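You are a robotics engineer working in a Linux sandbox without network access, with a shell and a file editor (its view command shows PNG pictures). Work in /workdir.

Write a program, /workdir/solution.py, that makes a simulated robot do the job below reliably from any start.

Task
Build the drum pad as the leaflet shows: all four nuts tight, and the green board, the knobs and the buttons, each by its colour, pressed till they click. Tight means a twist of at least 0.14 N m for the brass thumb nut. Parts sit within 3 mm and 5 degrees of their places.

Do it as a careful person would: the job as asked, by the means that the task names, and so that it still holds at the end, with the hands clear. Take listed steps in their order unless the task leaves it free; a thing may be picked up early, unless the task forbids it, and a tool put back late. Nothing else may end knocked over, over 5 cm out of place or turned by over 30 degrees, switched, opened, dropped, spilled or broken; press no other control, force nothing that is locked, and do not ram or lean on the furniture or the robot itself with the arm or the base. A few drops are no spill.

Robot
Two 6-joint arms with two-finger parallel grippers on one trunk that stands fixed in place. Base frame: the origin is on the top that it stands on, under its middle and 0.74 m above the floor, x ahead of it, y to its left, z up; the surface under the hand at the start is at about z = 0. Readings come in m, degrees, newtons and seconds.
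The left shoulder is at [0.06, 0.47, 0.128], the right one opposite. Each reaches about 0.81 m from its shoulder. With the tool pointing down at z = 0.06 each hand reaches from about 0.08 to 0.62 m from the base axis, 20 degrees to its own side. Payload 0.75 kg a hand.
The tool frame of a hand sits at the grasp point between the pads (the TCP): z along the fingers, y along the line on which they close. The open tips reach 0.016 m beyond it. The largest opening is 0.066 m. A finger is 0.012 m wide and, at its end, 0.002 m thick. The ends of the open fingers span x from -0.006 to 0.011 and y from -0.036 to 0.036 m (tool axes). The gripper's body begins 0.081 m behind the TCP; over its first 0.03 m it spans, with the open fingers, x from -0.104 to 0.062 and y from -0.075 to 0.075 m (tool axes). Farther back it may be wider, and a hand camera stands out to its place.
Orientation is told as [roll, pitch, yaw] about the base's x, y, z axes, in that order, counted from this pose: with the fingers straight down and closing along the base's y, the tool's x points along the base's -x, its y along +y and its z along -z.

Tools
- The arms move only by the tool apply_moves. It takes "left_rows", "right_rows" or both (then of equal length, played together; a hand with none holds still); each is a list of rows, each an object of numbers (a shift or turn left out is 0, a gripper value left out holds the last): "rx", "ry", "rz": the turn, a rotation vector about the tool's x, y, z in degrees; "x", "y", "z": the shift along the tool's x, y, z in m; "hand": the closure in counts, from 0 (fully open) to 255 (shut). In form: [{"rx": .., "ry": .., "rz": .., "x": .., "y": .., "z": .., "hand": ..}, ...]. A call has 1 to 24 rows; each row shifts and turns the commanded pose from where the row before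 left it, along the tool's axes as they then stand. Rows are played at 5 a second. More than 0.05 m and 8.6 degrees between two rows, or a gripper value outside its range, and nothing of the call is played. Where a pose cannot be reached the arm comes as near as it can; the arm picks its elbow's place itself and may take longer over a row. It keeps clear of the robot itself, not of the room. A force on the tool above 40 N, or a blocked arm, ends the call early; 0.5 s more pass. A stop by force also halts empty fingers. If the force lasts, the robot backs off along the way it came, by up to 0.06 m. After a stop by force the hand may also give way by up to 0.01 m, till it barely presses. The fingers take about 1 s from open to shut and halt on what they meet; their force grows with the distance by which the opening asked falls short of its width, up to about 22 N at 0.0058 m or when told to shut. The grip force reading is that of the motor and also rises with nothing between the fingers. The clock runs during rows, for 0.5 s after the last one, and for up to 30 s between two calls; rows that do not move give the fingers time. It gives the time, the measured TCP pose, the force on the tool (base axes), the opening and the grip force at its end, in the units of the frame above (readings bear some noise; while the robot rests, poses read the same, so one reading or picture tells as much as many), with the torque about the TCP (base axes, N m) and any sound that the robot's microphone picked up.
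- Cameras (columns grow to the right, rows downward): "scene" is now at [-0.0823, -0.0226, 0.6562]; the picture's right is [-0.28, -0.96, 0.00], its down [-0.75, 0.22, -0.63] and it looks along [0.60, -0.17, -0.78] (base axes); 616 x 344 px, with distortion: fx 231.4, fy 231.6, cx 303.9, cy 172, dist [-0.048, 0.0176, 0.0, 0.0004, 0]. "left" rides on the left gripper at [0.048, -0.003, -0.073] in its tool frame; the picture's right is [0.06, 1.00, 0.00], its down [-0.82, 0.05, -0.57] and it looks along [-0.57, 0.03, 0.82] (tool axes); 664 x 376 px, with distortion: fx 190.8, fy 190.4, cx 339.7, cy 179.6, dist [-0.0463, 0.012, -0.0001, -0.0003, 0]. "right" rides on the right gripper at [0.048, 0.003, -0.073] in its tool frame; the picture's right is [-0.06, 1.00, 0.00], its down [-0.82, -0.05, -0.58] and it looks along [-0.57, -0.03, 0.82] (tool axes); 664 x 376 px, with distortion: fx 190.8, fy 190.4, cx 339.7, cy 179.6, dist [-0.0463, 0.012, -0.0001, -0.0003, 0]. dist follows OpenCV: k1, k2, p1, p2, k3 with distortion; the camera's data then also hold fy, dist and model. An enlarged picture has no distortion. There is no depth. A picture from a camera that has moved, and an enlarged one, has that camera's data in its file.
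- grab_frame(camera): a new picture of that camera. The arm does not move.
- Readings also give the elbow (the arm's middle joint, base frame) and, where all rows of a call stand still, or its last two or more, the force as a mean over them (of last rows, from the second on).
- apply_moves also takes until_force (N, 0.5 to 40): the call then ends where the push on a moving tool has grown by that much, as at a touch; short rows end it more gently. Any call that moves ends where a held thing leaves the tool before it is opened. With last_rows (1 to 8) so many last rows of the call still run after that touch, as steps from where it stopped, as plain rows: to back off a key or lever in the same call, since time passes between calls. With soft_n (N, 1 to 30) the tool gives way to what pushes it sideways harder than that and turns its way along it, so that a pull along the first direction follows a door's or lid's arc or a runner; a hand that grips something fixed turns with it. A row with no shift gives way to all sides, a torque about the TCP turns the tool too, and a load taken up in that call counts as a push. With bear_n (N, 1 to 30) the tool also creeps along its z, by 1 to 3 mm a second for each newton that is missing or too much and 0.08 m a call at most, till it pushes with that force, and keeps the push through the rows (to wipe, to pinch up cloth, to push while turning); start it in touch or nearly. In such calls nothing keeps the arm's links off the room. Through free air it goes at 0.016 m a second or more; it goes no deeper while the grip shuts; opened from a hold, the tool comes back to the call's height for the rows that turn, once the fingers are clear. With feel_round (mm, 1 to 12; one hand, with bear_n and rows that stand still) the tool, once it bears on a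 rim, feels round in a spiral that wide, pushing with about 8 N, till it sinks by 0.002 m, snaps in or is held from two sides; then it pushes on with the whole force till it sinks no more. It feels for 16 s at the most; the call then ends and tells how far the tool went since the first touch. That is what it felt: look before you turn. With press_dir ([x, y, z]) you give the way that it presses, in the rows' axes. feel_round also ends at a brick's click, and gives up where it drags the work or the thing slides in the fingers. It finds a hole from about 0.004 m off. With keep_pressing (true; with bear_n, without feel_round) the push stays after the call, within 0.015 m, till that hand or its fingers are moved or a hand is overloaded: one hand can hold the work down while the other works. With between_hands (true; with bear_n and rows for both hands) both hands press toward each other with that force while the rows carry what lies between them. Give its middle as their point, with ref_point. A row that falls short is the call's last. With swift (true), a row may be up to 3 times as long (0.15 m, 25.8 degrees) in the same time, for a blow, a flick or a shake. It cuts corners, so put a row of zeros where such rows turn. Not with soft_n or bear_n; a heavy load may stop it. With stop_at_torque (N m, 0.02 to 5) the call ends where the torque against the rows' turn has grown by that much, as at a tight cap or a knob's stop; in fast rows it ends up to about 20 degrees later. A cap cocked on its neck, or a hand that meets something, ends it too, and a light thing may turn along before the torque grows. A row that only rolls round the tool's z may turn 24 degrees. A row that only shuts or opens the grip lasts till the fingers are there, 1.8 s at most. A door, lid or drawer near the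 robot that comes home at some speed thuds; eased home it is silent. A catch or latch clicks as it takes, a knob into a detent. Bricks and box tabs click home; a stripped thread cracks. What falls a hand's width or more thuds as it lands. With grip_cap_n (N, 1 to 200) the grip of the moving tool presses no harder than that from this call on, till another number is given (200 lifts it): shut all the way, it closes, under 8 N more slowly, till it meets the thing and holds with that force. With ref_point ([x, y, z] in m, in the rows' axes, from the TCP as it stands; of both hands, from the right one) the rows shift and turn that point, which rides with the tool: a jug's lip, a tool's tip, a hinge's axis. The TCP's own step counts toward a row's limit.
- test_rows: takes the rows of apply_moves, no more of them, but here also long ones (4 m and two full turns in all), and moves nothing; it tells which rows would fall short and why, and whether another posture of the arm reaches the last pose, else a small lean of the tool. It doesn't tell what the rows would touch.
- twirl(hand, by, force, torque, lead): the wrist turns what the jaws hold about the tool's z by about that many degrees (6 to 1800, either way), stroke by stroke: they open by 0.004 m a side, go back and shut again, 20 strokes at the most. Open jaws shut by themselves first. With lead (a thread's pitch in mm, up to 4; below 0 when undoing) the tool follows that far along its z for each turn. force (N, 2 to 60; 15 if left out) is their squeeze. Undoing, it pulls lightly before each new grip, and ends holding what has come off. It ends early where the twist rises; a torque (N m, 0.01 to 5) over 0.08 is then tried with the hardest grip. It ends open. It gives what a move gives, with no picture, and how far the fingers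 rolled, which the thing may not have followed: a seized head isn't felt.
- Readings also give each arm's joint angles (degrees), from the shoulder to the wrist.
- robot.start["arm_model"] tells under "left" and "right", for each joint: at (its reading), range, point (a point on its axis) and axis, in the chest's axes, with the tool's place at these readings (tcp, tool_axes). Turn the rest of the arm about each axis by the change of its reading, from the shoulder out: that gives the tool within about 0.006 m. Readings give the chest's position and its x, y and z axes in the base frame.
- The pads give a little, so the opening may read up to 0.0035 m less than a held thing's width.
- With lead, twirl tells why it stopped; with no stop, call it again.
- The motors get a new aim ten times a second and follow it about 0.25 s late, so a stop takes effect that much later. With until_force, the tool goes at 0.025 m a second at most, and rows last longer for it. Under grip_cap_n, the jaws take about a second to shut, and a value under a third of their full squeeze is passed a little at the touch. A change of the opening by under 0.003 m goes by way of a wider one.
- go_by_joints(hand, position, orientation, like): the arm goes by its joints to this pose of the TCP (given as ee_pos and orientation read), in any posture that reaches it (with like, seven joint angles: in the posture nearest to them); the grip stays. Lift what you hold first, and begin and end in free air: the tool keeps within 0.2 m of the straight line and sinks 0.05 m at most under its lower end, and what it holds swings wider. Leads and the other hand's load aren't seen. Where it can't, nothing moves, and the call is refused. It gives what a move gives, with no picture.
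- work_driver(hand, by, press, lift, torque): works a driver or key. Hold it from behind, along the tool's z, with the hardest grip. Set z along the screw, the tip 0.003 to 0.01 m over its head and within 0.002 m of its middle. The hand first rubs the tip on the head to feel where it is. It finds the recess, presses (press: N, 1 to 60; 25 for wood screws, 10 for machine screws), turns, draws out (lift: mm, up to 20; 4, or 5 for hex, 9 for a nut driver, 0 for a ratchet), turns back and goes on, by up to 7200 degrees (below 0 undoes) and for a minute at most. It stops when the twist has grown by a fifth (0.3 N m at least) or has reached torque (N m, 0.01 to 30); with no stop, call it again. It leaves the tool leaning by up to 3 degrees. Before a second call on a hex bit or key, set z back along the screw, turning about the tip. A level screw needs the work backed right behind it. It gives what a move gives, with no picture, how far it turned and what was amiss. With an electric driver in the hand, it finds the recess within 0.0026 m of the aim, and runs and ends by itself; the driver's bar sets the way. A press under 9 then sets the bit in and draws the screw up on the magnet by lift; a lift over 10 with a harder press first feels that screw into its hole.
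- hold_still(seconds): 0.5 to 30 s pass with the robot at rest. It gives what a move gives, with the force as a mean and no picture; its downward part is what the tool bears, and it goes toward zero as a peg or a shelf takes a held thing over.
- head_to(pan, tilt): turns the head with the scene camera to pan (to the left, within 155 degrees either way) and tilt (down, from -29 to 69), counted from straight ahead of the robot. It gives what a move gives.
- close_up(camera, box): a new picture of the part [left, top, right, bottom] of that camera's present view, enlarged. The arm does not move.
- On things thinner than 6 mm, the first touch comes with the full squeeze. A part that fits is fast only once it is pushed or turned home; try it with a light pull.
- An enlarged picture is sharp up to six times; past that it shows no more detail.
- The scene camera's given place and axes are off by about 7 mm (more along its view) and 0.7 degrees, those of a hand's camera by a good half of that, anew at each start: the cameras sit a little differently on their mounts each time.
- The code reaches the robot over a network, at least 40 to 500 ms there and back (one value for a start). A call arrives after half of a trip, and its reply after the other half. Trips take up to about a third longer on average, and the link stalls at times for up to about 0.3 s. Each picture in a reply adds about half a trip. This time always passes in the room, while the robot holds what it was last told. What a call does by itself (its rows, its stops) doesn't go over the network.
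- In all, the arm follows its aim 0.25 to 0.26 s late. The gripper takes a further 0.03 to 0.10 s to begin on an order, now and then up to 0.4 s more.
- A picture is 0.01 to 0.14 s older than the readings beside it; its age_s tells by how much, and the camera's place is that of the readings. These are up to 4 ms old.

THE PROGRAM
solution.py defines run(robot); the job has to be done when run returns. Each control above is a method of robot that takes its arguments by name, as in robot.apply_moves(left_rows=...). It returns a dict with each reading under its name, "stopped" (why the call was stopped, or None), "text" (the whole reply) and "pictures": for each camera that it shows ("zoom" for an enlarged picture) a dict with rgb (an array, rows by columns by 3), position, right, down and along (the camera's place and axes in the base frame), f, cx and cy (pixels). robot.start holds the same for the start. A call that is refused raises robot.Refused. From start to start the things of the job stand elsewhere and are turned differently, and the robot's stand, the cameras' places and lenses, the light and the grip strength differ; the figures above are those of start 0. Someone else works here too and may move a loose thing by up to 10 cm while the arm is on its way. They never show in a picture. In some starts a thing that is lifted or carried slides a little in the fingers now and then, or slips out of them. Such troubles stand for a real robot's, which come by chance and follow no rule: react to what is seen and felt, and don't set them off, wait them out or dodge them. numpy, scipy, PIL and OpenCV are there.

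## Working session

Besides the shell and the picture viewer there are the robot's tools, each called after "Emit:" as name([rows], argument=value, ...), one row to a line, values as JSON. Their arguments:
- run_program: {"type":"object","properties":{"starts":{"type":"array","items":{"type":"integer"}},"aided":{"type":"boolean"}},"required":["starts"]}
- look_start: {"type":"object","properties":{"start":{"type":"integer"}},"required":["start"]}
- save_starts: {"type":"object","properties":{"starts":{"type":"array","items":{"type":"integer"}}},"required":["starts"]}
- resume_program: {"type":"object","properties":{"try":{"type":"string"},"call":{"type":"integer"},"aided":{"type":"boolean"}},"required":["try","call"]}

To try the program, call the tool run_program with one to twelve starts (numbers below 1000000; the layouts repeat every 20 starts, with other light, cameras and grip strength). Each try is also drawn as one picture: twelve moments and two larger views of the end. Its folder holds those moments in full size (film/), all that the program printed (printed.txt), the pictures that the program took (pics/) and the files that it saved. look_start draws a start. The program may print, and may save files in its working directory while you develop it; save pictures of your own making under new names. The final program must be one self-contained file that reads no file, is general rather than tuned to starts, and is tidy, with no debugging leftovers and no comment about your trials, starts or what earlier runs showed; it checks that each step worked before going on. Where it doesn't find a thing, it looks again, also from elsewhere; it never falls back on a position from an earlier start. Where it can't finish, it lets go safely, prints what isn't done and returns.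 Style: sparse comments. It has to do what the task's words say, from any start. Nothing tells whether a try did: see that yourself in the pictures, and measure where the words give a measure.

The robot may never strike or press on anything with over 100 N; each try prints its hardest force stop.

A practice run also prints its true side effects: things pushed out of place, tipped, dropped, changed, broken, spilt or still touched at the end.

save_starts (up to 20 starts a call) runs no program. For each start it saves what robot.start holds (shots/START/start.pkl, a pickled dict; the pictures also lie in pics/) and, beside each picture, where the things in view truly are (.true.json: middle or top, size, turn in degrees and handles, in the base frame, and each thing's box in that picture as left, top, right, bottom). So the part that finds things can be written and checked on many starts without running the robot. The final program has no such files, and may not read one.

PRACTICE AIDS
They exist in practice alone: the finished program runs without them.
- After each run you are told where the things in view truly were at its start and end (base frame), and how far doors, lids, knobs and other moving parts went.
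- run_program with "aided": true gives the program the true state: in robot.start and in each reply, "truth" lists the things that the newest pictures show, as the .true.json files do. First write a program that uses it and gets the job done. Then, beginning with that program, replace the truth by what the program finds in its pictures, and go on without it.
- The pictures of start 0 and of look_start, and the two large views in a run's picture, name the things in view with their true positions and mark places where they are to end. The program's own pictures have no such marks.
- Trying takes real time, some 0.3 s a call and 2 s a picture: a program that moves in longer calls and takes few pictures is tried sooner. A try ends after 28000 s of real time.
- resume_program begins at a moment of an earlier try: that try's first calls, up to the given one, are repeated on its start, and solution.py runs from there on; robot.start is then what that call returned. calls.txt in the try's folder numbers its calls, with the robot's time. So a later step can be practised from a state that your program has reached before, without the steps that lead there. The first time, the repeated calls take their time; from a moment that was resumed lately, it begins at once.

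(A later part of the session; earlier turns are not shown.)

Emit:
run_program(starts=[100,102,103,104,105,111,112,113,117,119], aided=true)

```text
start 100: the program ran to its end; ended at 193 s after 154 calls; force stops 0; side effects: pad knob0 is still touched; picture: runs/024_start100/film.png
truly, at the start (base frame, m): block battery middle [0.54, -0.119, 0.017], turned 85.0 degrees; small loudspeaker middle [0.43, -0.215, 0.017], turned 41.0 degrees; top plate middle [0.39, 0.182, 0.029], turned -90.0 degrees; encoder board middle [0.525, -0.28, 0.038], turned -90.0 degrees; brass thumb nut middle [0.226, 0.07, 0.016], turned -115.0 degrees; brass thumb nut middle [0.213, -0.046, 0.01], turned 124.0 degrees; brass thumb nut middle [0.206, -0.098, 0.007], turned 29.0 degrees; brass thumb nut middle [0.26, -0.151, 0.016], turned -90.0 degrees; yellow arcade button middle [0.28, -0.264, 0.023], turned 2.0 degrees; green arcade button middle [0.329, -0.236, 0.023], turned 130.0 degrees; yellow arcade button middle [0.335, -0.385, 0.023], turned -18.0 degrees; red arcade button middle [0.329, -0.283, 0.023], turned -90.0 degrees; blue arcade button middle [0.261, -0.34, 0.023], turned -135.0 degrees; red arcade button middle [0.143, -0.109, 0.014], turned 98.0 degrees; encoder knob middle [0.375, -0.189, 0.018], turned 14.0 degrees; encoder knob middle [0.392, -0.318, 0.018], turned -20.0 degrees
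truly, at the end (base frame, m): block battery middle [0.54, -0.119, 0.017], turned 85.0 degrees; small loudspeaker middle [0.43, -0.215, 0.017], turned 41.0 degrees; top plate middle [0.39, 0.182, 0.029], turned -90.0 degrees; encoder board middle [0.426, -0.05, 0.049], turned -90.0 degrees; brass thumb nut middle [0.226, 0.07, 0.016], turned -115.0 degrees; brass thumb nut middle [0.213, -0.046, 0.01], turned 124.0 degrees; brass thumb nut middle [0.206, -0.098, 0.007], turned 29.0 degrees; brass thumb nut middle [0.26, -0.151, 0.016], turned -90.0 degrees; yellow arcade button middle [0.28, -0.264, 0.023], turned 2.0 degrees; green arcade button middle [0.329, -0.236, 0.023], turned 130.0 degrees; yellow arcade button middle [0.335, -0.385, 0.023], turned -18.0 degrees; red arcade button middle [0.329, -0.283, 0.023], turned -90.0 degrees; blue arcade button middle [0.261, -0.34, 0.023], turned -135.0 degrees; red arcade button middle [0.143, -0.109, 0.014], turned 98.0 degrees; encoder knob middle [0.426, 0.001, 0.093], turned 27.0 degrees; encoder knob middle [0.495, -0.259, 0.018], turned -19.0 degrees
sim 193 real 311 cpu 28 calls 154

start 102: the program ran to its end; ended at 500 s after 340 calls; force stops 0; side effects: none; picture: runs/024_start102/film.png
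truly, at the start (base frame, m): block battery middle [0.577, -0.211, 0.008], turned -179.0 degrees; small loudspeaker middle [0.407, -0.094, 0.017], turned 53.0 degrees; top plate middle [0.34, 0.282, 0.029], turned -90.0 degrees; encoder board middle [0.475, -0.18, 0.038], turned -90.0 degrees; brass thumb nut middle [0.128, 0.128, 0.007], turned 83.0 degrees; brass thumb nut middle [0.141, 0.048, 0.007], turned -128.0 degrees; brass thumb nut middle [0.226, 0.0, 0.016], turned -5.0 degrees; brass thumb nut middle [0.209, -0.063, 0.016], turned 44.0 degrees; yellow arcade button middle [0.198, -0.222, 0.023], turned 28.0 degrees; green arcade button middle [0.285, -0.084, 0.023], turned 28.0 degrees; yellow arcade button middle [0.279, -0.251, 0.023], turned -90.0 degrees; red arcade button middle [0.279, -0.183, 0.023], turned -90.0 degrees; blue arcade button middle [0.209, -0.285, 0.023], turned -63.0 degrees; red arcade button middle [0.124, -0.16, 0.014], turned 9.0 degrees; encoder knob middle [0.343, -0.125, 0.018], turned -90.0 degrees; encoder knob middle [0.362, -0.212, 0.018], turned 60.0 degrees
truly, at the end (base frame, m): small loudspeaker middle [0.407, -0.094, 0.017], turned 53.0 degrees; top plate middle [0.34, 0.282, 0.029], turned -90.0 degrees; encoder board middle [0.376, 0.05, 0.049], turned -89.0 degrees; brass thumb nut middle [0.128, 0.128, 0.007], turned 83.0 degrees; brass thumb nut middle [0.141, 0.048, 0.007], turned -128.0 degrees; brass thumb nut middle [0.226, 0.0, 0.016], turned -5.0 degrees; brass thumb nut middle [0.209, -0.063, 0.016], turned 44.0 degrees; yellow arcade button middle [0.198, -0.222, 0.023], turned 28.0 degrees; green arcade button middle [0.285, -0.084, 0.023], turned 28.0 degrees; yellow arcade button middle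 [0.279, -0.251, 0.023], turned -90.0 degrees; red arcade button middle [0.279, -0.183, 0.023], turned -90.0 degrees; blue arcade button middle [0.209, -0.285, 0.023], turned -63.0 degrees; red arcade button middle [0.124, -0.16, 0.014], turned 9.0 degrees; encoder knob middle [0.377, -0.002, 0.068], turned -32.0 degrees; encoder knob middle [0.376, 0.102, 0.068], turned 61.0 degrees; walnut case middle [0.34, 0.05, 0.038], turned -90.0 degrees
sim 499 real 647 cpu 31 calls 340

start 103: the program ran to its end; ended at 388 s after 303 calls; force stops 0; side effects: none; picture: runs/024_start103/film.png
truly, at the start (base frame, m): block battery middle [0.1, -0.176, 0.008], turned 74.0 degrees; small loudspeaker middle [0.405, -0.318, 0.017], turned -106.0 degrees; top plate middle [0.39, 0.232, 0.029], turned -90.0 degrees; encoder board middle [0.507, -0.217, 0.038], turned 87.0 degrees; brass thumb nut middle [0.169, 0.05, 0.007], turned -84.0 degrees; brass thumb nut middle [0.262, 0.028, 0.016], turned -90.0 degrees; brass thumb nut middle [0.162, 0.007, 0.007], turned -129.0 degrees; brass thumb nut middle [0.188, -0.088, 0.007], turned 63.0 degrees; yellow arcade button middle [0.259, -0.217, 0.023], turned -82.0 degrees; green arcade button middle [0.315, -0.173, 0.023], turned -95.0 degrees; yellow arcade button middle [0.329, -0.301, 0.023], turned -90.0 degrees; red arcade button middle [0.329, -0.233, 0.023], turned -90.0 degrees; blue arcade button middle [0.268, -0.283, 0.023], turned -177.0 degrees; red arcade button middle [0.245, -0.155, 0.023], turned 38.0 degrees; encoder knob middle [0.43, -0.147, 0.018], turned 140.0 degrees; encoder knob middle [0.432, -0.209, 0.018], turned 140.0 degrees
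truly, at the end (base frame, m): block battery middle [0.1, -0.176, 0.008], turned 74.0 degrees; small loudspeaker middle [0.405, -0.318, 0.017], turned -106.0 degrees; top plate middle [0.39, 0.232, 0.029], turned -90.0 degrees; encoder board middle [0.426, 0.0, 0.049], turned 90.0 degrees; brass thumb nut middle [0.169, 0.05, 0.007], turned -84.0 degrees; brass thumb nut middle [0.262, 0.028, 0.016], turned -90.0 degrees; brass thumb nut middle [0.162, 0.007, 0.007], turned -129.0 degrees; brass thumb nut middle [0.188, -0.088, 0.007], turned 63.0 degrees; yellow arcade button middle [0.259, -0.217, 0.023], turned -82.0 degrees; green arcade button middle [0.315, -0.173, 0.023], turned -95.0 degrees; yellow arcade button middle [0.329, -0.301, 0.023], turned -90.0 degrees; red arcade button middle [0.329, -0.233, 0.023], turned -90.0 degrees; blue arcade button middle [0.268, -0.283, 0.023], turned -177.0 degrees; red arcade button middle [0.245, -0.155, 0.023], turned 38.0 degrees; encoder knob middle [0.426, 0.052, 0.068], turned 178.0 degrees; encoder knob middle [0.427, -0.052, 0.068], turned 154.0 degrees
sim 388 real 490 cpu 24 calls 303

start 104: the program ran to its end; ended at 199 s after 161 calls; force stops 0; side effects: pad knob1 is still touched; picture: runs/024_start104/film.png
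truly, at the start (base frame, m): block battery middle [0.37, -0.238, 0.017], turned 6.0 degrees; small loudspeaker middle [0.164, -0.096, 0.017], turned 28.0 degrees; top plate middle [0.29, 0.182, 0.029], turned -90.0 degrees; encoder board middle [0.425, -0.28, 0.038], turned -90.0 degrees; brass thumb nut middle [0.173, 0.051, 0.016], turned 102.0 degrees; brass thumb nut middle [0.131, -0.016, 0.016], turned -19.0 degrees; brass thumb nut middle [0.069, -0.058, 0.007], turned 42.0 degrees; brass thumb nut middle [0.091, -0.164, 0.007], turned -108.0 degrees; yellow arcade button middle [0.181, -0.264, 0.023], turned 30.0 degrees; green arcade button middle [0.211, -0.191, 0.023], turned -10.0 degrees; yellow arcade button middle [0.229, -0.351, 0.023], turned -90.0 degrees; red arcade button middle [0.229, -0.283, 0.023], turned -90.0 degrees; blue arcade button middle [0.028, -0.312, 0.014], turned 125.0 degrees; red arcade button middle [0.082, -0.25, 0.014], turned -93.0 degrees; encoder knob middle [0.318, -0.207, 0.018], turned -38.0 degrees; encoder knob middle [0.293, -0.295, 0.018], turned -90.0 degrees
truly, at the end (base frame, m): block battery middle [0.37, -0.238, 0.017], turned 6.0 degrees; small loudspeaker middle [0.164, -0.096, 0.017], turned 28.0 degrees; top plate middle [0.29, 0.182, 0.029], turned -90.0 degrees; encoder board middle [0.326, -0.05, 0.049], turned -90.0 degrees; brass thumb nut middle [0.173, 0.051, 0.016], turned 102.0 degrees; brass thumb nut middle [0.131, -0.016, 0.016], turned -19.0 degrees; brass thumb nut middle [0.069, -0.058, 0.007], turned 42.0 degrees; brass thumb nut middle [0.091, -0.164, 0.007], turned -108.0 degrees; yellow arcade button middle [0.181, -0.264, 0.023], turned 30.0 degrees; green arcade button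 middle [0.211, -0.191, 0.023], turned -10.0 degrees; yellow arcade button middle [0.229, -0.351, 0.023], turned -90.0 degrees; red arcade button middle [0.229, -0.283, 0.023], turned -90.0 degrees; blue arcade button middle [0.028, -0.312, 0.014], turned 125.0 degrees; red arcade button middle [0.082, -0.25, 0.014], turned -93.0 degrees; encoder knob middle [0.425, -0.17, 0.018], turned -44.0 degrees; encoder knob middle [0.328, 0.003, 0.095], turned -46.0 degrees
sim 199 real 319 cpu 29 calls 161

start 105: the program ran to its end; ended at 226 s after 157 calls; force stops 0; side effects: pad knob0 is still touched; picture: runs/024_start105/film.png
truly, at the start (base frame, m): block battery middle [0.523, -0.263, 0.012], turned -89.0 degrees; small loudspeaker middle [0.407, -0.223, 0.017], turned -20.0 degrees; top plate middle [0.34, 0.282, 0.029], turned -90.0 degrees; encoder board middle [0.475, -0.18, 0.038], turned -90.0 degrees; brass thumb nut middle [0.181, 0.139, 0.016], turned 113.0 degrees; brass thumb nut middle [0.195, 0.092, 0.016], turned -163.0 degrees; brass thumb nut middle [0.107, 0.024, 0.007], turned -12.0 degrees; brass thumb nut middle [0.155, -0.116, 0.007], turned -41.0 degrees; yellow arcade button middle [0.175, -0.185, 0.023], turned -4.0 degrees; green arcade button middle [0.279, -0.115, 0.023], turned -90.0 degrees; yellow arcade button middle [0.265, -0.259, 0.023], turned -60.0 degrees; red arcade button middle [0.28, -0.171, 0.023], turned -169.0 degrees; blue arcade button middle [0.116, -0.225, 0.014], turned 83.0 degrees; red arcade button middle [0.215, -0.115, 0.023], turned -90.0 degrees; encoder knob middle [0.343, -0.125, 0.018], turned -90.0 degrees; encoder knob middle [0.34, -0.213, 0.018], turned -26.0 degrees
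truly, at the end (base frame, m): block battery middle [0.523, -0.263, 0.012], turned -89.0 degrees; small loudspeaker middle [0.407, -0.223, 0.017], turned -20.0 degrees; top plate middle [0.34, 0.282, 0.029], turned -90.0 degrees; encoder board middle [0.376, 0.05, 0.049], turned -90.0 degrees; brass thumb nut middle [0.181, 0.139, 0.016], turned 113.0 degrees; brass thumb nut middle [0.195, 0.092, 0.016], turned -163.0 degrees; brass thumb nut middle [0.107, 0.024, 0.007], turned -12.0 degrees; brass thumb nut middle [0.155, -0.116, 0.007], turned -41.0 degrees; yellow arcade button middle [0.175, -0.185, 0.023], turned -4.0 degrees; green arcade button middle [0.279, -0.115, 0.023], turned -90.0 degrees; yellow arcade button middle [0.265, -0.259, 0.023], turned -60.0 degrees; red arcade button middle [0.28, -0.171, 0.023], turned -169.0 degrees; blue arcade button middle [0.116, -0.225, 0.014], turned 83.0 degrees; red arcade button middle [0.215, -0.115, 0.023], turned -90.0 degrees; encoder knob middle [0.375, 0.104, 0.093], turned -58.0 degrees; encoder knob middle [0.34, -0.213, 0.018], turned -26.0 degrees
sim 226 real 330 cpu 30 calls 157

start 111: the program ran to its end; ended at 272 s after 156 calls; force stops 0; side effects: pad knob0 is still touched; picture: runs/024_start111/film.png
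truly, at the start (base frame, m): block battery middle [0.383, -0.358, 0.017], turned 37.0 degrees; small loudspeaker middle [0.463, -0.077, 0.017], turned -40.0 degrees; top plate middle [0.34, 0.182, 0.029], turned -90.0 degrees; encoder board middle [0.475, -0.28, 0.038], turned -90.0 degrees; brass thumb nut middle [0.181, 0.019, 0.016], turned 119.0 degrees; brass thumb nut middle [0.083, -0.086, 0.007], turned -27.0 degrees; brass thumb nut middle [0.145, -0.1, 0.007], turned 6.0 degrees; brass thumb nut middle [0.103, -0.18, 0.007], turned 102.0 degrees; yellow arcade button middle [0.055, -0.261, 0.014], turned -82.0 degrees; green arcade button middle [0.267, -0.226, 0.023], turned 26.0 degrees; yellow arcade button middle [0.279, -0.351, 0.023], turned -90.0 degrees; red arcade button middle [0.203, -0.274, 0.023], turned 12.0 degrees; blue arcade button middle [0.185, -0.347, 0.023], turned -103.0 degrees; red arcade button middle [0.181, -0.194, 0.023], turned 178.0 degrees; encoder knob middle [0.334, -0.221, 0.018], turned 42.0 degrees; encoder knob middle [0.361, -0.309, 0.018], turned 83.0 degrees
truly, at the end (base frame, m): block battery middle [0.383, -0.358, 0.017], turned 37.0 degrees; small loudspeaker middle [0.463, -0.077, 0.017], turned -40.0 degrees; top plate middle [0.34, 0.182, 0.029], turned -90.0 degrees; encoder board middle [0.376, -0.05, 0.049], turned -90.0 degrees; brass thumb nut middle [0.181, 0.019, 0.016], turned 119.0 degrees; brass thumb nut middle [0.083, -0.086, 0.007], turned -27.0 degrees; brass thumb nut middle [0.145, -0.1, 0.007], turned 6.0 degrees; brass thumb nut middle [0.103, -0.18, 0.007], turned 102.0 degrees; yellow arcade button middle [0.055, -0.261, 0.014], turned -82.0 degrees; green arcade button middle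 [0.267, -0.226, 0.023], turned 26.0 degrees; yellow arcade button middle [0.279, -0.351, 0.023], turned -90.0 degrees; red arcade button middle [0.203, -0.274, 0.023], turned 12.0 degrees; blue arcade button middle [0.185, -0.347, 0.023], turned -103.0 degrees; red arcade button middle [0.181, -0.194, 0.023], turned 178.0 degrees; encoder knob middle [0.376, 0.001, 0.094], turned 60.0 degrees; encoder knob middle [0.361, -0.309, 0.018], turned 83.0 degrees
sim 270 real 363 cpu 27 calls 156

start 112: the program ran to its end; ended at 257 s after 157 calls; force stops 0; side effects: pad knob1 is still touched; picture: runs/024_start112/film.png
truly, at the start (base frame, m): block battery middle [0.411, -0.189, 0.017], turned -77.0 degrees; small loudspeaker middle [0.405, -0.088, 0.017], turned -91.0 degrees; top plate middle [0.34, 0.282, 0.029], turned -90.0 degrees; encoder board middle [0.475, -0.18, 0.038], turned -90.0 degrees; brass thumb nut middle [0.139, 0.127, 0.007], turned 55.0 degrees; brass thumb nut middle [0.141, -0.018, 0.007], turned 27.0 degrees; brass thumb nut middle [0.195, 0.005, 0.016], turned 5.0 degrees; brass thumb nut middle [0.227, -0.06, 0.016], turned 56.0 degrees; yellow arcade button middle [0.114, -0.21, 0.014], turned -119.0 degrees; green arcade button middle [0.281, -0.095, 0.023], turned -17.0 degrees; yellow arcade button middle [0.252, -0.23, 0.023], turned -66.0 degrees; red arcade button middle [0.279, -0.183, 0.023], turned -90.0 degrees; blue arcade button middle [0.229, -0.333, 0.014], turned 125.0 degrees; red arcade button middle [0.182, -0.085, 0.023], turned -89.0 degrees; encoder knob middle [0.343, -0.125, 0.018], turned -90.0 degrees; encoder knob middle [0.324, -0.186, 0.018], turned -173.0 degrees
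truly, at the end (base frame, m): block battery middle [0.411, -0.189, 0.017], turned -77.0 degrees; small loudspeaker middle [0.405, -0.088, 0.017], turned -91.0 degrees; top plate middle [0.34, 0.282, 0.029], turned -90.0 degrees; encoder board middle [0.376, 0.05, 0.049], turned -90.0 degrees; brass thumb nut middle [0.139, 0.127, 0.007], turned 55.0 degrees; brass thumb nut middle [0.141, -0.018, 0.007], turned 27.0 degrees; brass thumb nut middle [0.195, 0.005, 0.016], turned 5.0 degrees; brass thumb nut middle [0.227, -0.06, 0.016], turned 56.0 degrees; yellow arcade button middle [0.114, -0.21, 0.014], turned -119.0 degrees; green arcade button middle [0.281, -0.095, 0.023], turned -17.0 degrees; yellow arcade button middle [0.252, -0.23, 0.023], turned -66.0 degrees; red arcade button middle [0.279, -0.183, 0.023], turned -90.0 degrees; blue arcade button middle [0.229, -0.333, 0.014], turned 125.0 degrees; red arcade button middle [0.182, -0.085, 0.023], turned -89.0 degrees; encoder knob middle [0.475, -0.25, 0.018], turned -112.0 degrees; encoder knob middle [0.375, 0.104, 0.095], turned 125.0 degrees
sim 256 real 362 cpu 34 calls 157

start 113: the program ran to its end; ended at 257 s after 187 calls; force stops 0; side effects: pad knob0 is still touched; picture: runs/024_start113/film.png
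truly, at the start (base frame, m): block battery middle [0.502, -0.286, 0.017], turned -151.0 degrees; small loudspeaker middle [0.397, -0.124, 0.017], turned 5.0 degrees; top plate middle [0.34, 0.282, 0.029], turned -90.0 degrees; encoder board middle [0.475, -0.18, 0.038], turned -90.0 degrees; brass thumb nut middle [0.093, 0.097, 0.007], turned 136.0 degrees; brass thumb nut middle [0.18, 0.082, 0.016], turned -108.0 degrees; brass thumb nut middle [0.175, -0.011, 0.016], turned -87.0 degrees; brass thumb nut middle [0.212, -0.034, 0.016], turned -90.0 degrees; yellow arcade button middle [0.123, -0.16, 0.014], turned -10.0 degrees; green arcade button middle [0.279, -0.115, 0.023], turned -90.0 degrees; yellow arcade button middle [0.256, -0.334, 0.014], turned 41.0 degrees; red arcade button middle [0.275, -0.159, 0.023], turned 2.0 degrees; blue arcade button middle [0.184, -0.287, 0.023], turned 142.0 degrees; red arcade button middle [0.083, -0.043, 0.014], turned 26.0 degrees; encoder knob middle [0.333, -0.092, 0.018], turned 58.0 degrees; encoder knob middle [0.304, -0.222, 0.018], turned -49.0 degrees
truly, at the end (base frame, m): block battery middle [0.502, -0.286, 0.017], turned -151.0 degrees; small loudspeaker middle [0.397, -0.124, 0.017], turned 5.0 degrees; top plate middle [0.34, 0.282, 0.029], turned -90.0 degrees; encoder board middle [0.376, 0.051, 0.049], turned -90.0 degrees; brass thumb nut middle [0.093, 0.097, 0.007], turned 136.0 degrees; brass thumb nut middle [0.18, 0.082, 0.016], turned -107.0 degrees; brass thumb nut middle [0.175, -0.011, 0.016], turned -87.0 degrees; brass thumb nut middle [0.212, -0.034, 0.016], turned -90.0 degrees; yellow arcade button middle [0.123, -0.16, 0.014], turned -10.0 degrees; green arcade button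 middle [0.279, -0.115, 0.023], turned -90.0 degrees; yellow arcade button middle [0.256, -0.334, 0.014], turned 41.0 degrees; red arcade button middle [0.275, -0.159, 0.023], turned 2.0 degrees; blue arcade button middle [0.184, -0.287, 0.023], turned 142.0 degrees; red arcade button middle [0.083, -0.043, 0.014], turned 26.0 degrees; encoder knob middle [0.377, 0.1, 0.095], turned 98.0 degrees; encoder knob middle [0.354, -0.148, 0.018], turned -50.0 degrees
sim 256 real 379 cpu 30 calls 187

start 117: the program ran to its end; ended at 197 s after 157 calls; force stops 0; side effects: pad knob0 is still touched; picture: runs/024_start117/film.png
truly, at the start (base frame, m): block battery middle [0.374, -0.282, 0.017], turned 179.0 degrees; small loudspeaker middle [0.545, -0.348, 0.014], turned 43.0 degrees; top plate middle [0.39, 0.232, 0.029], turned -90.0 degrees; encoder board middle [0.525, -0.23, 0.038], turned -90.0 degrees; brass thumb nut middle [0.229, 0.103, 0.016], turned 41.0 degrees; brass thumb nut middle [0.143, 0.086, 0.007], turned -161.0 degrees; brass thumb nut middle [0.191, -0.041, 0.007], turned 166.0 degrees; brass thumb nut middle [0.105, -0.021, 0.007], turned 146.0 degrees; yellow arcade button middle [0.189, -0.207, 0.014], turned 79.0 degrees; green arcade button middle [0.326, -0.187, 0.023], turned -15.0 degrees; yellow arcade button middle [0.334, -0.356, 0.014], turned -180.0 degrees; red arcade button middle [0.329, -0.233, 0.023], turned -90.0 degrees; blue arcade button middle [0.108, -0.278, 0.014], turned -5.0 degrees; red arcade button middle [0.166, -0.151, 0.014], turned -164.0 degrees; encoder knob middle [0.388, -0.136, 0.018], turned -99.0 degrees; encoder knob middle [0.393, -0.245, 0.018], turned -90.0 degrees
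truly, at the end (base frame, m): block battery middle [0.374, -0.282, 0.017], turned 179.0 degrees; small loudspeaker middle [0.545, -0.348, 0.014], turned 43.0 degrees; top plate middle [0.39, 0.232, 0.029], turned -90.0 degrees; encoder board middle [0.426, 0.0, 0.049], turned -90.0 degrees; brass thumb nut middle [0.229, 0.103, 0.016], turned 41.0 degrees; brass thumb nut middle [0.143, 0.086, 0.007], turned -161.0 degrees; brass thumb nut middle [0.191, -0.041, 0.007], turned 166.0 degrees; brass thumb nut middle [0.105, -0.021, 0.007], turned 146.0 degrees; yellow arcade button middle [0.189, -0.207, 0.014], turned 79.0 degrees; green arcade button middle [0.326, -0.187, 0.023], turned -15.0 degrees; yellow arcade button middle [0.334, -0.356, 0.014], turned -180.0 degrees; red arcade button middle [0.329, -0.233, 0.023], turned -90.0 degrees; blue arcade button middle [0.108, -0.278, 0.014], turned -5.0 degrees; red arcade button middle [0.166, -0.151, 0.014], turned -164.0 degrees; encoder knob middle [0.427, 0.051, 0.092], turned -81.0 degrees; encoder knob middle [0.393, -0.245, 0.018], turned -90.0 degrees
sim 197 real 310 cpu 30 calls 157

start 119: the program ran to its end; ended at 209 s after 157 calls; force stops 0; side effects: pad knob0 is still touched; picture: runs/024_start119/film.png
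truly, at the start (base frame, m): block battery middle [0.525, -0.338, 0.017], turned 137.0 degrees; small loudspeaker middle [0.63, -0.272, 0.008], turned -46.0 degrees; top plate middle [0.39, 0.232, 0.029], turned -90.0 degrees; encoder board middle [0.525, -0.23, 0.038], turned -90.0 degrees; brass thumb nut middle [0.202, 0.133, 0.007], turned 85.0 degrees; brass thumb nut middle [0.212, 0.02, 0.01], turned -94.0 degrees; brass thumb nut middle [0.149, -0.001, 0.007], turned -53.0 degrees; brass thumb nut middle [0.208, -0.029, 0.007], turned -179.0 degrees; yellow arcade button middle [0.147, -0.234, 0.014], turned -88.0 degrees; green arcade button middle [0.352, -0.163, 0.023], turned 95.0 degrees; yellow arcade button middle [0.281, -0.318, 0.023], turned -59.0 degrees; red arcade button middle [0.329, -0.233, 0.023], turned -90.0 degrees; blue arcade button middle [0.248, -0.4, 0.014], turned 128.0 degrees; red arcade button middle [0.23, -0.199, 0.023], turned 175.0 degrees; encoder knob middle [0.411, -0.198, 0.018], turned -57.0 degrees; encoder knob middle [0.417, -0.272, 0.018], turned 88.0 degrees
truly, at the end (base frame, m): top plate middle [0.39, 0.232, 0.029], turned -90.0 degrees; encoder board middle [0.426, 0.0, 0.049], turned -90.0 degrees; brass thumb nut middle [0.202, 0.133, 0.007], turned 85.0 degrees; brass thumb nut middle [0.212, 0.02, 0.01], turned -94.0 degrees; brass thumb nut middle [0.149, -0.001, 0.007], turned -53.0 degrees; brass thumb nut middle [0.208, -0.029, 0.007], turned -179.0 degrees; yellow arcade button middle [0.147, -0.234, 0.014], turned -88.0 degrees; green arcade button middle [0.352, -0.163, 0.023], turned 95.0 degrees; yellow arcade button middle [0.281, -0.318, 0.023], turned -59.0 degrees; red arcade button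 middle [0.329, -0.233, 0.023], turned -90.0 degrees; blue arcade button middle [0.248, -0.4, 0.014], turned 128.0 degrees; red arcade button middle [0.23, -0.199, 0.023], turned 175.0 degrees; encoder knob middle [0.425, 0.052, 0.092], turned -113.0 degrees; encoder knob middle [0.417, -0.272, 0.018], turned 88.0 degrees; walnut case middle [0.39, 0.0, 0.038], turned -90.0 degrees; drum pad project board middle [0.39, 0.0, 0.011], turned -90.0 degrees
sim 209 real 310 cpu 31 calls 157
```

```bash
cd /workdir; tail -25 runs/024_start100/say.txt | cut -c1-200; for s in 102 103; do grep -E "press|heard|=====|STATE|PUSH|TROUBLE|CLICKED|END" runs/024_start$s/say.txt | cut -c1-200; done
```

```text
123 156 closed 20.00 [-0.3 0.5 -0.6 0.0 0.4 -0.0]
125 158 hold 0.44 0.48 [0.5 -0.1 -0.3 -0.2 0.4 0.1] [3.2 -0.1 11.2] 20.00 ERR[-0.3 0.2 0.3] tilt 0/0 foot 49
125 158 way in 0.00 [52.7 52.1 44.9 -0.1 65.4 3.7]
127 161 look right 1.60 0.85 139.69 [0.2 0.1 -0.3 0.1 -0.0 0.0] True
128 161 hold 0.23 0.24 [0.4 0.0 -0.2 -0.2 0.2 0.1] [3.3 -0.1 11.4] 20.00 ERR[-0.3 0.3 -0.2] tilt 0/0 foot 84
128 161 TROUBLE the knob sits badly in the fingers
128 161 ===== left knob 3
129 163 way down 0.98 15.00 0.25 [14.8 -240.0 31.2] [27.6 19.1 110.9 1.2 32.7 0.2]
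131 166 look right 1.73 0.97 22.06 [-0.1 -0.2 -0.1 0.0 0.1 0.1] False
133 170   creep [0.0 0.0 -3.1] miss [-0.6 -0.5 0.1]
137 175 case 0.89 [-0.0 0.0 0.0 0.0 -0.0 0.0] 0.96 [-0.4 0.0 0.0 0.0 -0.0 -0.1]
143 175 note
143 175 grip knob 2.02 ('right', 0, 15, np.float64(0.0), np.float64(0.0), 0.012) [27.7 18.7 111.6 -0.1 31.7 1.5]
145 183 look right 1.73 0.98 31.14 [-0.0 -0.3 0.1 0.1 0.1 0.1] True
146 183 note
146 183 examine knob 0.74 [15.0 -241.6 17.4] 0.10 ERR[-0.0 0.4 -0.6] tilt 0/0 foot 9 True
146 183 grip knob 0.07 ('right', 0, 15, np.float64(0.0), np.float64(0.0), 0.012) [27.3 19.0 111.0 1.4 32.7 0.0]
148 187   creep [-0.3 -0.7 -1.5] miss [0.3 0.6 0.7]
149 188 closed 20.00 [-0.0 0.4 0.2 0.1 -0.0 0.2]
151 190 hold 0.45 0.49 [0.3 -0.1 -0.5 -0.3 0.4 0.1] [3.5 -0.1 11.7] 20.00 ERR[-0.7 -0.2 -0.3] tilt 1/1 foot 48
151 190 way in 0.00 [52.2 51.8 45.4 1.3 64.9 -2.0]
153 193 look right 1.58 0.88 150.21 [-0.1 -0.1 0.1 0.0 0.0 0.1] True
154 193 hold 0.28 0.28 [0.4 -0.0 -0.3 -0.1 0.1 0.0] [3.6 -0.2 11.8] 20.00 ERR[-0.5 1.0 0.1] tilt 0/0 foot 85
154 193 TROUBLE the knob sits badly in the fingers
154 193 END x
0 0 ===== green board 0
55 88 ===== placed green board
62 105   press 1.17 [36.2 -1.2 43.7] [-2.5 3.7 1.4]
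63 106   press 0.31 [36.2 -1.2 43.5] [-3.1 4.6 1.2]
64 107   press 1.27 [36.9 -1.8 43.1] [-1.7 3.8 2.2]
65 108    > apply_moves heard: snap
65 108   press 2.12 [36.6 -1.6 42.6] [-3.9 5.5 3.0]
66 110 ===== left knob 0
80 136 TROUBLE the knob sits badly in the fingers
80 136 ===== left knob 1
109 183 TROUBLE the knob sits badly in the fingers
109 183 ===== left knob 2
147 243 ===== placed left knob
152 252   press 0.80 [35.4 51.4 79.3] [-0.6 1.8 1.4]
153 253   press 0 [35.4 51.4 79.1] [-1.7 1.5 0.4]
154 254   press 0 [35.5 51.3 78.9] [-1.4 0.3 1.9]
155 255   press 0.38 [35.8 51.4 77.7] [-2.5 3.6 2.5]
156 257   press 0.52 [35.8 51.4 77.6] [-2.0 3.6 1.7]
157 258   press 1.27 [36.1 51.0 77.6] [-2.1 2.2 3.0]
158 259    > apply_moves heard: snap
158 259   press 1.77 [36.1 50.8 76.5] [-2.8 3.5 2.9]
159 261 CLICKED ['green board', 'left knob']
159 261 PUSH pop by left knob left 0 [-49.6 39.5 64.3 -0.4 75.1 2.3]
165 270   press 0.80 [36.6 50.7 80.2] [-3.0 2.9 0.9]
166 271   press 1.27 [36.9 50.4 79.3] [-3.1 3.7 0.9]
167 272   press 0.98 [36.9 50.4 79.2] [-2.3 2.8 0.5]
168 273   press 1.74 [37.2 49.9 78.0] [-2.1 2.8 1.0]
169 274   press 0.85 [37.2 49.8 77.9] [-2.7 3.8 0.6]
170 276   press 1.46 [37.5 49.5 77.0] [-3.2 3.2 1.4]
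171 277   press 1.01 [37.5 49.5 76.9] [-3.7 4.5 3.2]
172 278   press 1.76 [37.6 49.4 76.9] [-5.8 7.0 3.4]
173 279   press 2.28 [37.7 49.4 76.9] [-5.0 7.1 4.0]
174 280   press 2.95 [37.7 49.3 76.8] [-4.7 5.1 4.9]
175 282   press 3.55 [37.8 49.2 76.8] [-5.1 5.9 8.0]
176 283   press 4.08 [37.9 49.2 76.8] [-4.1 5.0 9.5]
177 284    > apply_moves heard: pop
177 284   press 4.75 [38.5 48.9 76.7] [-0.9 2.4 8.0]
179 286 STATE pop by left knob [('board', array([37., -1., 49.]), 0), ('knob', array([37., 51., 68.]), 0)] ['pop']
179 286 ===== popped 1
179 286 PUSH bare shaft right 6 [56.4 55.7 37.5 -1.0 81.2 -4.1]
186 302   press 0.58 [37.8 -49.0 74.6] [-2.7 -3.0 1.1]
187 303   press 0.43 [37.9 -49.0 74.4] [-2.0 -3.9 0.9]
188 304   press 0.85 [38.3 -48.4 74.1] [-0.9 -1.2 1.5]
189 306   press 1.52 [38.2 -48.3 72.6] [-2.8 -3.2 0.4]
190 307   press 0.11 [38.3 -48.3 72.4] [-2.9 -3.6 1.6]
191 308   press 0.53 [38.3 -48.5 70.6] [-2.4 -4.2 0.8]
192 309   press 0.19 [38.4 -48.5 70.4] [-2.3 -4.0 0.6]
193 310   press 0 [38.4 -48.5 70.3] [-4.9 -5.7 0.6]
194 312   press 0.31 [38.7 -47.9 70.2] [-2.4 -2.4 1.2]
195 313   press 1.14 [39.3 -47.1 69.8] [0.3 1.5 3.2]
196 314   press 0.89 [39.3 -47.3 67.7] [-4.2 -5.6 0.9]
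197 315   press 0 [39.4 -47.4 67.5] [-3.8 -5.3 -0.7]
198 316   press 0.46 [39.4 -47.5 65.5] [-4.5 -7.5 -0.2]
199 318   press 0.07 [39.7 -47.0 65.4] [0.1 0.5 3.4]
200 319   press 0.03 [39.7 -47.0 65.2] [-2.3 -2.8 0.3]
201 320   press 0.58 [39.8 -46.7 65.0] [0.4 -1.0 2.9]
202 321   press 1.23 [39.8 -46.8 64.7] [-1.1 -2.5 1.2]
203 322   press 1.97 [40.2 -46.1 64.4] [0.7 -0.1 2.0]
204 324   press 1.57 [40.3 -46.2 62.1] [-1.8 -1.9 1.5]
205 325   press 0 [40.3 -46.3 61.9] [-1.7 -3.4 1.4]
206 326   press 0.62 [40.0 -46.3 59.9] [-4.1 -7.0 -0.4]
208 328 STATE bare shaft [('board', array([37., -1., 49.]), 0), ('knob', array([37., 51., 68.]), 0)] []
208 328 PUSH middle right 15 [59.0 59.7 36.6 -1.0 69.1 -4.3]
216 340   press 0.86 [37.6 2.6 43.8] [-1.6 -2.3 1.6]
217 341   press 0 [37.6 2.6 43.6] [-0.1 -1.7 1.4]
218 342   press 0 [37.3 2.8 42.3] [-2.7 -3.7 1.0]
219 344    > apply_moves heard: snap
219 344   press 0.13 [36.9 3.3 42.2] [-3.8 -5.1 3.5]
221 346 STATE middle [('board', array([36.,  0., 49.]), 0), ('knob', array([36., 52., 68.]), 0)] ['snap']
221 346 ===== right knob 0
239 371 ===== placed right knob
243 378   press 0.58 [37.8 -48.2 82.1] [-1.8 -5.3 1.4]
244 379   press 1.73 [37.5 -48.2 80.3] [-4.4 -6.2 -0.6]
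245 380   press 0.69 [37.8 -47.9 79.3] [-4.5 -6.5 -0.3]
246 381   press 0.11 [38.0 -47.6 78.1] [-6.5 -11.1 -1.6]
247 382   press 0 [38.1 -47.5 78.1] [-6.2 -10.2 -0.9]
248 384   press 0 [38.2 -47.4 78.2] [-5.2 -9.7 -1.4]
249 385   press 0.09 [38.6 -46.5 78.2] [-1.3 -2.6 0.5]
250 386   press 0 [38.8 -46.4 77.9] [-3.7 -6.4 1.3]
251 387   press 0.34 [38.9 -46.3 77.8] [-3.0 -6.1 1.1]
252 388   press 0.54 [39.3 -46.1 77.3] [-3.7 -4.7 2.0]
253 390   press 0.98 [39.4 -45.9 77.2] [-1.8 -3.7 2.5]
254 391   press 0.96 [39.6 -45.6 77.0] [-1.8 -3.4 2.9]
255 392   press 1.49 [39.3 -45.3 76.7] [-3.4 -4.8 3.0]
256 393   press 1.83 [39.3 -45.2 76.5] [-3.3 -5.5 3.0]
257 394   press 2.17 [39.9 -44.7 75.7] [-2.5 -3.2 4.1]
258 396   press 2.82 [40.3 -44.2 75.3] [-2.7 -3.7 2.7]
259 397   press 2.74 [40.4 -44.2 75.3] [-2.4 -3.8 5.0]
260 398   press 3.18 [40.4 -44.1 75.2] [-2.4 -4.1 5.0]
261 399   press 3.53 [40.6 -43.8 75.1] [-1.4 -2.4 6.8]
262 400   press 4.06 [40.7 -43.4 74.9] [-2.4 -4.0 6.2]
263 402   press 4.73 [40.9 -43.2 74.7] [-3.5 -4.4 7.7]
264 403   press 5.48 [40.9 -43.1 74.6] [-2.9 -4.6 6.9]
265 404   press 5.83 [41.1 -42.7 74.6] [-3.6 -5.5 7.0]
266 405   press 6.15 [41.2 -42.4 74.4] [-4.4 -6.3 7.3]
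267 406   press 5.90 [41.2 -42.2 74.4] [-4.5 -6.6 9.4]
268 408   press 6.95 [41.4 -41.8 73.9] [-5.1 -8.1 9.0]
269 409   press 6.47 [41.4 -41.6 73.9] [-5.5 -7.2 9.3]
270 410   press 7.53 [41.7 -40.8 74.0] [-3.0 -3.6 10.0]
271 411   press 8.75 [42.4 -39.8 73.6] [-1.7 -3.1 11.9]
272 413    > apply_moves heard: snap
272 413 CLICKED ['right knob', 'green board', 'left knob']
272 413 PUSH pop by right knob right 6 [56.3 55.6 36.4 -1.0 82.4 -4.3]
279 423   press 0.58 [38.6 -48.9 80.6] [-3.1 -3.2 0.2]
280 424   press 0.47 [38.7 -48.7 80.4] [-1.5 -3.8 1.1]
281 426   press 0.46 [38.9 -48.3 79.4] [-1.9 -2.4 0.7]
282 427   press 0.71 [39.0 -48.1 78.0] [-2.7 -3.4 0.7]
283 428   press 0 [39.1 -47.9 77.9] [-1.6 -2.9 1.2]
284 429   press 0.60 [39.3 -47.7 77.0] [-1.8 -3.6 1.4]
285 430   press 0.38 [39.3 -47.7 76.9] [-1.8 -3.6 2.9]
286 432   press 0.95 [39.4 -47.7 76.8] [-3.2 -6.0 2.8]
287 433   press 1.38 [39.4 -47.6 76.8] [-2.2 -3.1 5.2]
288 434   press 1.75 [39.5 -47.6 76.8] [-4.1 -5.1 4.3]
289 435   press 2.19 [39.8 -46.9 76.9] [-0.1 0.1 6.5]
290 436   press 2.84 [39.9 -46.8 76.8] [-3.0 -3.5 6.8]
291 438   press 3.05 [39.9 -46.7 76.8] [-3.3 -5.4 7.3]
292 439   press 3.42 [40.0 -46.7 76.8] [-2.4 -4.6 7.9]
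293 440   press 4.75 [40.0 -46.6 76.7] [-2.0 -2.2 9.6]
294 441   press 5.11 [40.1 -46.5 76.7] [-1.6 -2.3 10.8]
295 443    > apply_moves heard: pop
295 443   press 5.33 [41.4 -45.5 76.8] [-5.3 -11.7 6.5]
297 445 STATE pop by right knob [('board', array([37.,  1., 49.]), 0), ('knob', array([ 37., -51.,  68.]), 0), ('knob', array([37., 53., 68.]), 0)] ['pop']
297 445 ===== popped 2
297 445 PUSH knob again right 6 [56.3 55.6 36.4 -1.0 82.4 -4.3]
301 451   press 0.58 [38.0 -47.8 81.6] [-2.0 -3.0 0.4]
302 452   press 0.61 [37.8 -48.2 79.3] [-4.0 -7.2 0.8]
303 453   press 0.13 [37.9 -48.0 79.2] [-4.9 -7.1 -0.8]
304 454   press 0.33 [37.9 -47.9 79.1] [-4.4 -5.9 -0.4]
305 456   press 0.69 [38.4 -47.2 79.1] [-3.1 -4.7 0.7]
306 457   press 0.81 [38.5 -46.7 77.9] [-3.5 -4.8 0.5]
307 458   press 0.06 [38.5 -46.7 77.7] [-4.3 -5.2 0.5]
308 459   press 0.63 [38.8 -46.1 77.6] [-1.0 -2.4 2.6]
309 460   press 1.49 [38.7 -46.3 76.7] [-3.5 -4.8 1.3]
310 462   press 1.47 [38.8 -46.1 76.6] [-1.2 -3.3 3.2]
311 463   press 1.67 [38.8 -46.1 76.6] [-2.5 -2.8 4.5]
312 464   press 2.25 [38.9 -46.1 76.6] [-6.1 -9.6 3.1]
313 465   press 2.69 [39.1 -46.1 76.6] [-6.0 -8.1 4.7]
314 466   press 2.97 [39.2 -46.0 76.6] [-4.3 -6.4 6.3]
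315 468   press 4.11 [39.6 -45.9 76.7] [-3.7 -6.0 6.7]
316 469   press 4.10 [39.8 -45.9 76.7] [-3.4 -6.0 6.2]
317 470   press 4.39 [39.9 -45.9 76.7] [-4.1 -6.1 7.7]
318 471   press 5.74 [40.6 -45.5 76.7] [-1.9 -4.6 8.5]
319 472   press 6.22 [40.8 -45.3 76.7] [-2.5 -3.9 9.7]
320 474   press 7.21 [41.1 -45.3 76.7] [-3.5 -6.7 10.9]
321 475   press 8.22 [41.8 -45.1 76.8] [-1.9 -5.1 13.1]
323 477 STATE knob again [('board', array([37.,  1., 49.]), 0), ('knob', array([ 37., -51.,  68.]), 0), ('knob', array([36., 53., 68.]), 0)] []
323 477 PUSH middle right 15 [59.0 59.7 36.5 -1.0 69.2 -4.3]
331 489   press 0.86 [38.1 3.5 47.2] [2.4 3.9 2.1]
332 490   press 1.27 [38.3 4.0 47.0] [0.8 1.6 2.1]
333 491   press 2.57 [38.4 4.4 47.0] [0.4 0.6 2.5]
334 492   press 3.26 [38.2 4.1 44.3] [-0.5 -0.2 2.5]
335 494   press 2.57 [38.5 4.6 43.3] [-2.2 -2.5 2.5]
336 495   press 1.98 [38.4 4.5 43.0] [-1.3 -2.0 2.2]
337 496   press 3.10 [39.0 5.2 42.0] [-2.1 -2.6 2.6]
338 497    > apply_moves heard: snap
338 497   press 3.07 [39.0 5.1 42.0] [-4.1 -6.7 3.7]
340 499 STATE middle [('board', array([36.,  0., 49.]), 0), ('knob', array([ 37., -52.,  68.]), 0), ('knob', array([36., 52., 68.]), 0)] ['snap']
0 0 ===== green board 0
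59 82 ===== placed green board
64 90   press 0.91 [36.1 1.2 44.2] [-2.3 -2.1 1.1]
65 91   press 0.68 [36.0 1.0 43.4] [-6.2 -8.3 1.3]
66 92   press 1.13 [36.2 1.3 43.2] [-5.7 -7.5 2.6]
67 93    > apply_moves heard: snap
67 93   press 1.91 [36.6 1.7 42.2] [-7.3 -9.5 4.0]
68 95 ===== left knob 0
78 107 TROUBLE the knob sits badly in the fingers
78 107 ===== left knob 1
114 157 ===== placed left knob
121 167   press 0.61 [36.7 51.0 78.7] [-2.1 3.5 0.8]
122 168   press 0 [36.7 51.0 78.3] [-5.1 7.6 -0.6]
123 169    > apply_moves heard: snap
123 169   press 0.21 [37.3 50.4 77.6] [-7.0 8.4 1.8]
124 171 CLICKED ['green board', 'left knob']
124 171 PUSH pop by left knob left 3 [-49.6 54.0 38.9 0.2 82.6 -0.3]
129 177   press 0.61 [38.3 49.1 80.3] [-4.7 6.3 0.7]
130 178   press 1.30 [39.0 48.2 80.1] [0.5 0.2 2.8]
131 180   press 2.70 [39.0 48.2 78.6] [-4.2 4.9 -0.3]
132 181   press 1.40 [39.1 48.2 78.5] [-3.8 4.3 -0.4]
133 182   press 1.84 [39.3 47.9 78.4] [-2.2 2.1 0.7]
134 183   press 2.41 [39.7 47.6 77.6] [-2.3 2.0 2.0]
135 184   press 1.69 [39.7 47.7 77.4] [-2.2 3.1 1.2]
136 185   press 2.48 [39.8 47.6 77.2] [-1.6 1.1 4.3]
137 186   press 2.71 [39.9 47.5 77.2] [-0.8 0.6 6.4]
138 187   press 2.96 [40.0 47.5 77.2] [-0.8 0.7 7.1]
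139 188   press 4.45 [40.1 47.4 77.1] [1.1 0.1 9.8]
140 189   press 4.70 [40.1 47.3 77.1] [-0.1 -0.6 10.1]
141 190   press 5.12 [40.1 47.3 77.1] [-3.2 3.7 7.9]
142 192   press 5.73 [40.2 47.3 77.0] [-3.3 3.7 9.0]
143 193    > apply_moves heard: pop
143 193   press 7.05 [40.6 46.9 76.9] [0.5 -0.2 7.3]
145 194 STATE pop by left knob [('board', array([37., -1., 49.]), 0), ('knob', array([37., 51., 68.]), 0)] ['pop']
145 194 ===== popped 1
145 194 PUSH bare shaft right 0 [49.2 56.4 35.7 0.6 85.9 0.6]
151 208   press 0.61 [38.5 -48.5 74.4] [-4.0 -4.2 0.6]
152 209   press 0.88 [38.2 -48.5 71.7] [-8.6 -9.5 -1.8]
153 210   press 0 [38.3 -48.4 71.8] [-7.8 -8.7 -0.8]
154 211   press 0 [38.5 -48.2 71.7] [-7.7 -8.8 -1.4]
155 212   press 0 [38.6 -48.2 71.4] [-6.6 -7.3 0.0]
156 214   press 0.40 [38.9 -47.9 71.0] [-3.2 -4.9 0.7]
157 215   press 0.78 [39.6 -47.0 71.1] [-1.8 -2.4 1.0]
158 216   press 0.16 [39.9 -46.8 70.7] [-1.5 -0.8 3.6]
159 217    > apply_moves heard: snap
159 217   press 0.74 [39.5 -46.3 70.5] [-0.9 -2.6 4.8]
161 219 STATE bare shaft [('board', array([36.,  0., 49.]), 0), ('knob', array([36., 52., 68.]), 0)] ['snap']
161 219 ===== right knob 0
181 243 ===== placed right knob
187 252   press 0.61 [36.8 -51.5 81.2] [-4.3 -4.8 -0.1]
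188 253   press 0.78 [36.7 -51.8 78.4] [-7.0 -8.1 -1.3]
189 254   press 0 [37.1 -51.2 78.4] [-4.3 -5.1 0.4]
190 255   press 0 [37.1 -51.2 78.3] [-4.9 -4.4 0.0]
191 256   press 0.39 [37.8 -50.5 78.4] [-1.1 -0.1 1.4]
192 257   press 0.24 [37.8 -50.6 78.0] [-5.3 -5.2 0.3]
193 258   press 1.02 [38.3 -50.1 77.7] [-4.1 -5.8 1.4]
194 259   press 0.67 [38.5 -50.0 77.6] [-3.6 -4.6 1.1]
195 260   press 0.73 [38.6 -50.0 77.6] [-4.5 -4.5 2.4]
196 261   press 1.16 [39.0 -49.8 77.4] [-3.6 -4.0 2.0]
197 262   press 1.96 [39.0 -49.8 77.2] [-2.8 -4.3 3.1]
198 264   press 2.55 [39.8 -48.8 76.2] [-1.0 -1.7 3.7]
199 265   press 2.46 [40.0 -48.6 76.0] [-0.4 -0.2 4.7]
200 266   press 2.30 [40.0 -48.7 75.8] [-6.9 -7.6 4.0]
201 267   press 3.10 [40.2 -48.7 75.7] [-4.3 -4.0 5.1]
202 268   press 3.35 [40.3 -48.6 75.7] [-3.1 -4.3 5.6]
203 269   press 3.59 [40.8 -48.1 75.6] [-3.4 -3.5 6.7]
204 270   press 4.53 [40.9 -48.1 75.5] [-3.3 -3.1 7.7]
205 271   press 4.96 [41.4 -47.3 75.8] [1.1 -0.2 7.9]
206 272   press 4.96 [41.7 -47.0 75.6] [1.1 0.1 9.5]
207 273   press 5.36 [41.7 -47.0 75.5] [0.6 0.5 10.2]
208 274   press 5.96 [41.7 -47.0 75.4] [-2.1 -2.0 10.3]
209 275   press 6.57 [42.0 -46.6 75.4] [-1.2 0.0 11.5]
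210 276   press 7.89 [42.7 -46.1 75.1] [-1.3 -0.8 10.9]
211 278   press 9.19 [43.2 -45.5 74.8] [2.0 1.9 15.1]
212 279 TROUBLE the right knob didn't click
212 279 ===== right knob 1
222 286 ===== placed right knob
226 299   press 0.61 [35.3 -53.5 79.0] [-1.6 -1.0 -1.2]
227 300   press 1.60 [35.0 -53.9 79.0] [-7.4 -8.7 -2.2]
228 301   press 2.58 [35.5 -53.3 79.0] [-2.3 -3.2 -0.1]
229 302   press 2.98 [35.5 -53.3 78.9] [-2.3 -3.3 0.7]
230 303   press 3.58 [35.8 -52.9 78.8] [-3.8 -3.7 0.6]
231 304   press 3.99 [36.4 -52.0 78.6] [0.7 -0.1 1.5]
232 306   press 3.79 [36.4 -52.1 78.4] [0.2 0.8 1.3]
233 307   press 4.57 [36.7 -51.6 78.2] [1.2 1.6 1.6]
234 308   press 4.58 [36.7 -51.5 77.4] [-1.2 -1.6 2.4]
235 309   press 4.91 [36.6 -51.6 77.2] [-1.5 -0.9 2.5]
236 310   press 5.85 [37.0 -51.1 76.8] [0.9 -0.5 3.0]
237 311    > apply_moves heard: snap
237 311   press 5.69 [37.2 -51.1 76.5] [-4.1 -2.6 5.8]
238 313 CLICKED ['right knob', 'green board', 'left knob']
238 313 PUSH pop by right knob right 3 [49.1 53.7 39.3 0.6 81.9 0.5]
243 319   press 0.61 [38.5 -49.1 81.2] [-4.1 -3.7 0.0]
244 320   press 0 [38.5 -48.9 80.3] [-4.2 -5.0 -0.1]
245 321   press 0 [38.5 -48.9 80.2] [-4.4 -4.3 0.2]
246 322   press 0.40 [38.7 -48.5 79.7] [-3.3 -2.5 -0.2]
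247 323   press 0.73 [38.8 -48.6 78.0] [-5.5 -6.8 -0.4]
248 324   press 0 [38.9 -48.5 78.0] [-5.6 -4.7 -0.3]
249 325   press 0.57 [39.4 -47.7 77.6] [-2.1 -2.1 -0.4]
250 326   press 0.72 [39.4 -47.7 77.4] [-2.0 -2.0 0.8]
251 328   press 1.31 [39.5 -47.8 77.1] [-6.3 -7.1 0.8]
252 329   press 1.91 [39.8 -47.3 77.0] [-5.6 -5.3 2.9]
253 330   press 1.08 [39.9 -47.3 77.0] [-6.0 -5.3 4.5]
254 331   press 1.53 [39.9 -47.2 77.0] [-3.7 -5.0 6.1]
255 332   press 1.95 [39.9 -47.2 77.0] [-7.7 -9.2 4.5]
256 333   press 2.56 [40.0 -47.1 77.0] [-8.8 -9.2 4.8]
257 334   press 2.82 [40.1 -47.1 77.0] [-7.3 -8.3 5.8]
258 335   press 3.27 [40.2 -46.8 76.9] [-2.9 -2.1 9.2]
259 336   press 4.00 [40.3 -46.8 76.9] [-3.4 -2.8 9.9]
260 337    > apply_moves heard: pop
260 337   press 4.45 [41.6 -45.9 76.9] [-0.6 -1.9 8.5]
262 339 STATE pop by right knob [('board', array([37.,  1., 49.]), 0), ('knob', array([37., 53., 68.]), 0), ('knob', array([ 37., -51.,  68.]), 0)] ['pop']
262 339 ===== popped 2
262 339 PUSH knob again right 3 [49.1 53.7 39.4 0.6 81.8 0.5]
270 350   press 0.61 [38.0 -49.7 80.1] [1.7 2.9 1.8]
271 351   press 0 [37.9 -49.8 79.9] [-1.7 -2.8 -0.3]
272 352   press 0.53 [38.2 -49.4 79.6] [1.7 0.1 2.2]
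273 354   press 1.10 [38.3 -49.3 79.1] [-2.1 -2.0 1.0]
274 355   press 2.23 [38.4 -49.3 78.6] [-0.7 -0.1 1.5]
275 356   press 1.72 [38.8 -48.7 78.3] [-0.5 1.4 2.9]
276 357   press 2.25 [38.5 -49.0 77.1] [0.9 1.4 3.2]
277 358   press 2.98 [38.6 -49.0 76.9] [-0.6 -0.6 5.2]
278 359   press 3.40 [38.6 -49.0 76.9] [-6.1 -6.9 3.2]
279 360   press 4.02 [38.7 -49.0 76.9] [-3.3 -4.8 4.5]
280 361   press 4.46 [38.8 -49.0 76.9] [-7.3 -7.8 3.2]
281 362   press 4.90 [38.9 -49.0 76.9] [-6.7 -7.8 4.8]
282 363   press 5.34 [39.0 -48.8 76.7] [-4.3 -5.7 6.3]
283 364   press 5.36 [39.2 -48.8 76.7] [-5.5 -5.1 8.8]
284 365   press 6.55 [39.5 -48.8 76.7] [-3.7 -3.8 9.4]
285 366   press 6.64 [39.9 -48.8 76.8] [-3.5 -5.0 10.9]
286 368   press 7.66 [40.1 -48.7 76.8] [-5.4 -6.0 11.0]
287 369   press 8.48 [40.5 -48.7 76.9] [-2.6 -4.1 13.5]
289 371 STATE knob again [('board', array([37.,  1., 49.]), 0), ('knob', array([36., 53., 68.]), 0), ('knob', array([ 37., -51.,  68.]), 0)] []
289 371 PUSH middle right 12 [52.4 57.2 40.2 0.7 68.4 0.4]
297 382   press 0.91 [36.7 -0.2 43.5] [-5.0 -7.4 0.1]
298 383   press 0 [37.1 0.4 43.5] [-2.7 -3.8 1.0]
299 384   press 0.83 [37.2 0.6 42.3] [-5.0 -6.9 1.3]
300 385   press 0.13 [37.3 1.3 42.0] [-5.1 -6.2 1.4]
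301 386    > apply_moves heard: snap
301 386   press 1.07 [37.7 1.8 42.1] [-8.0 -10.5 1.2]
303 388 STATE middle [('board', array([36.,  0., 49.]), 0), ('knob', array([36., 52., 68.]), 0), ('knob', array([ 37., -52.,  68.]), 0)] ['snap']
```

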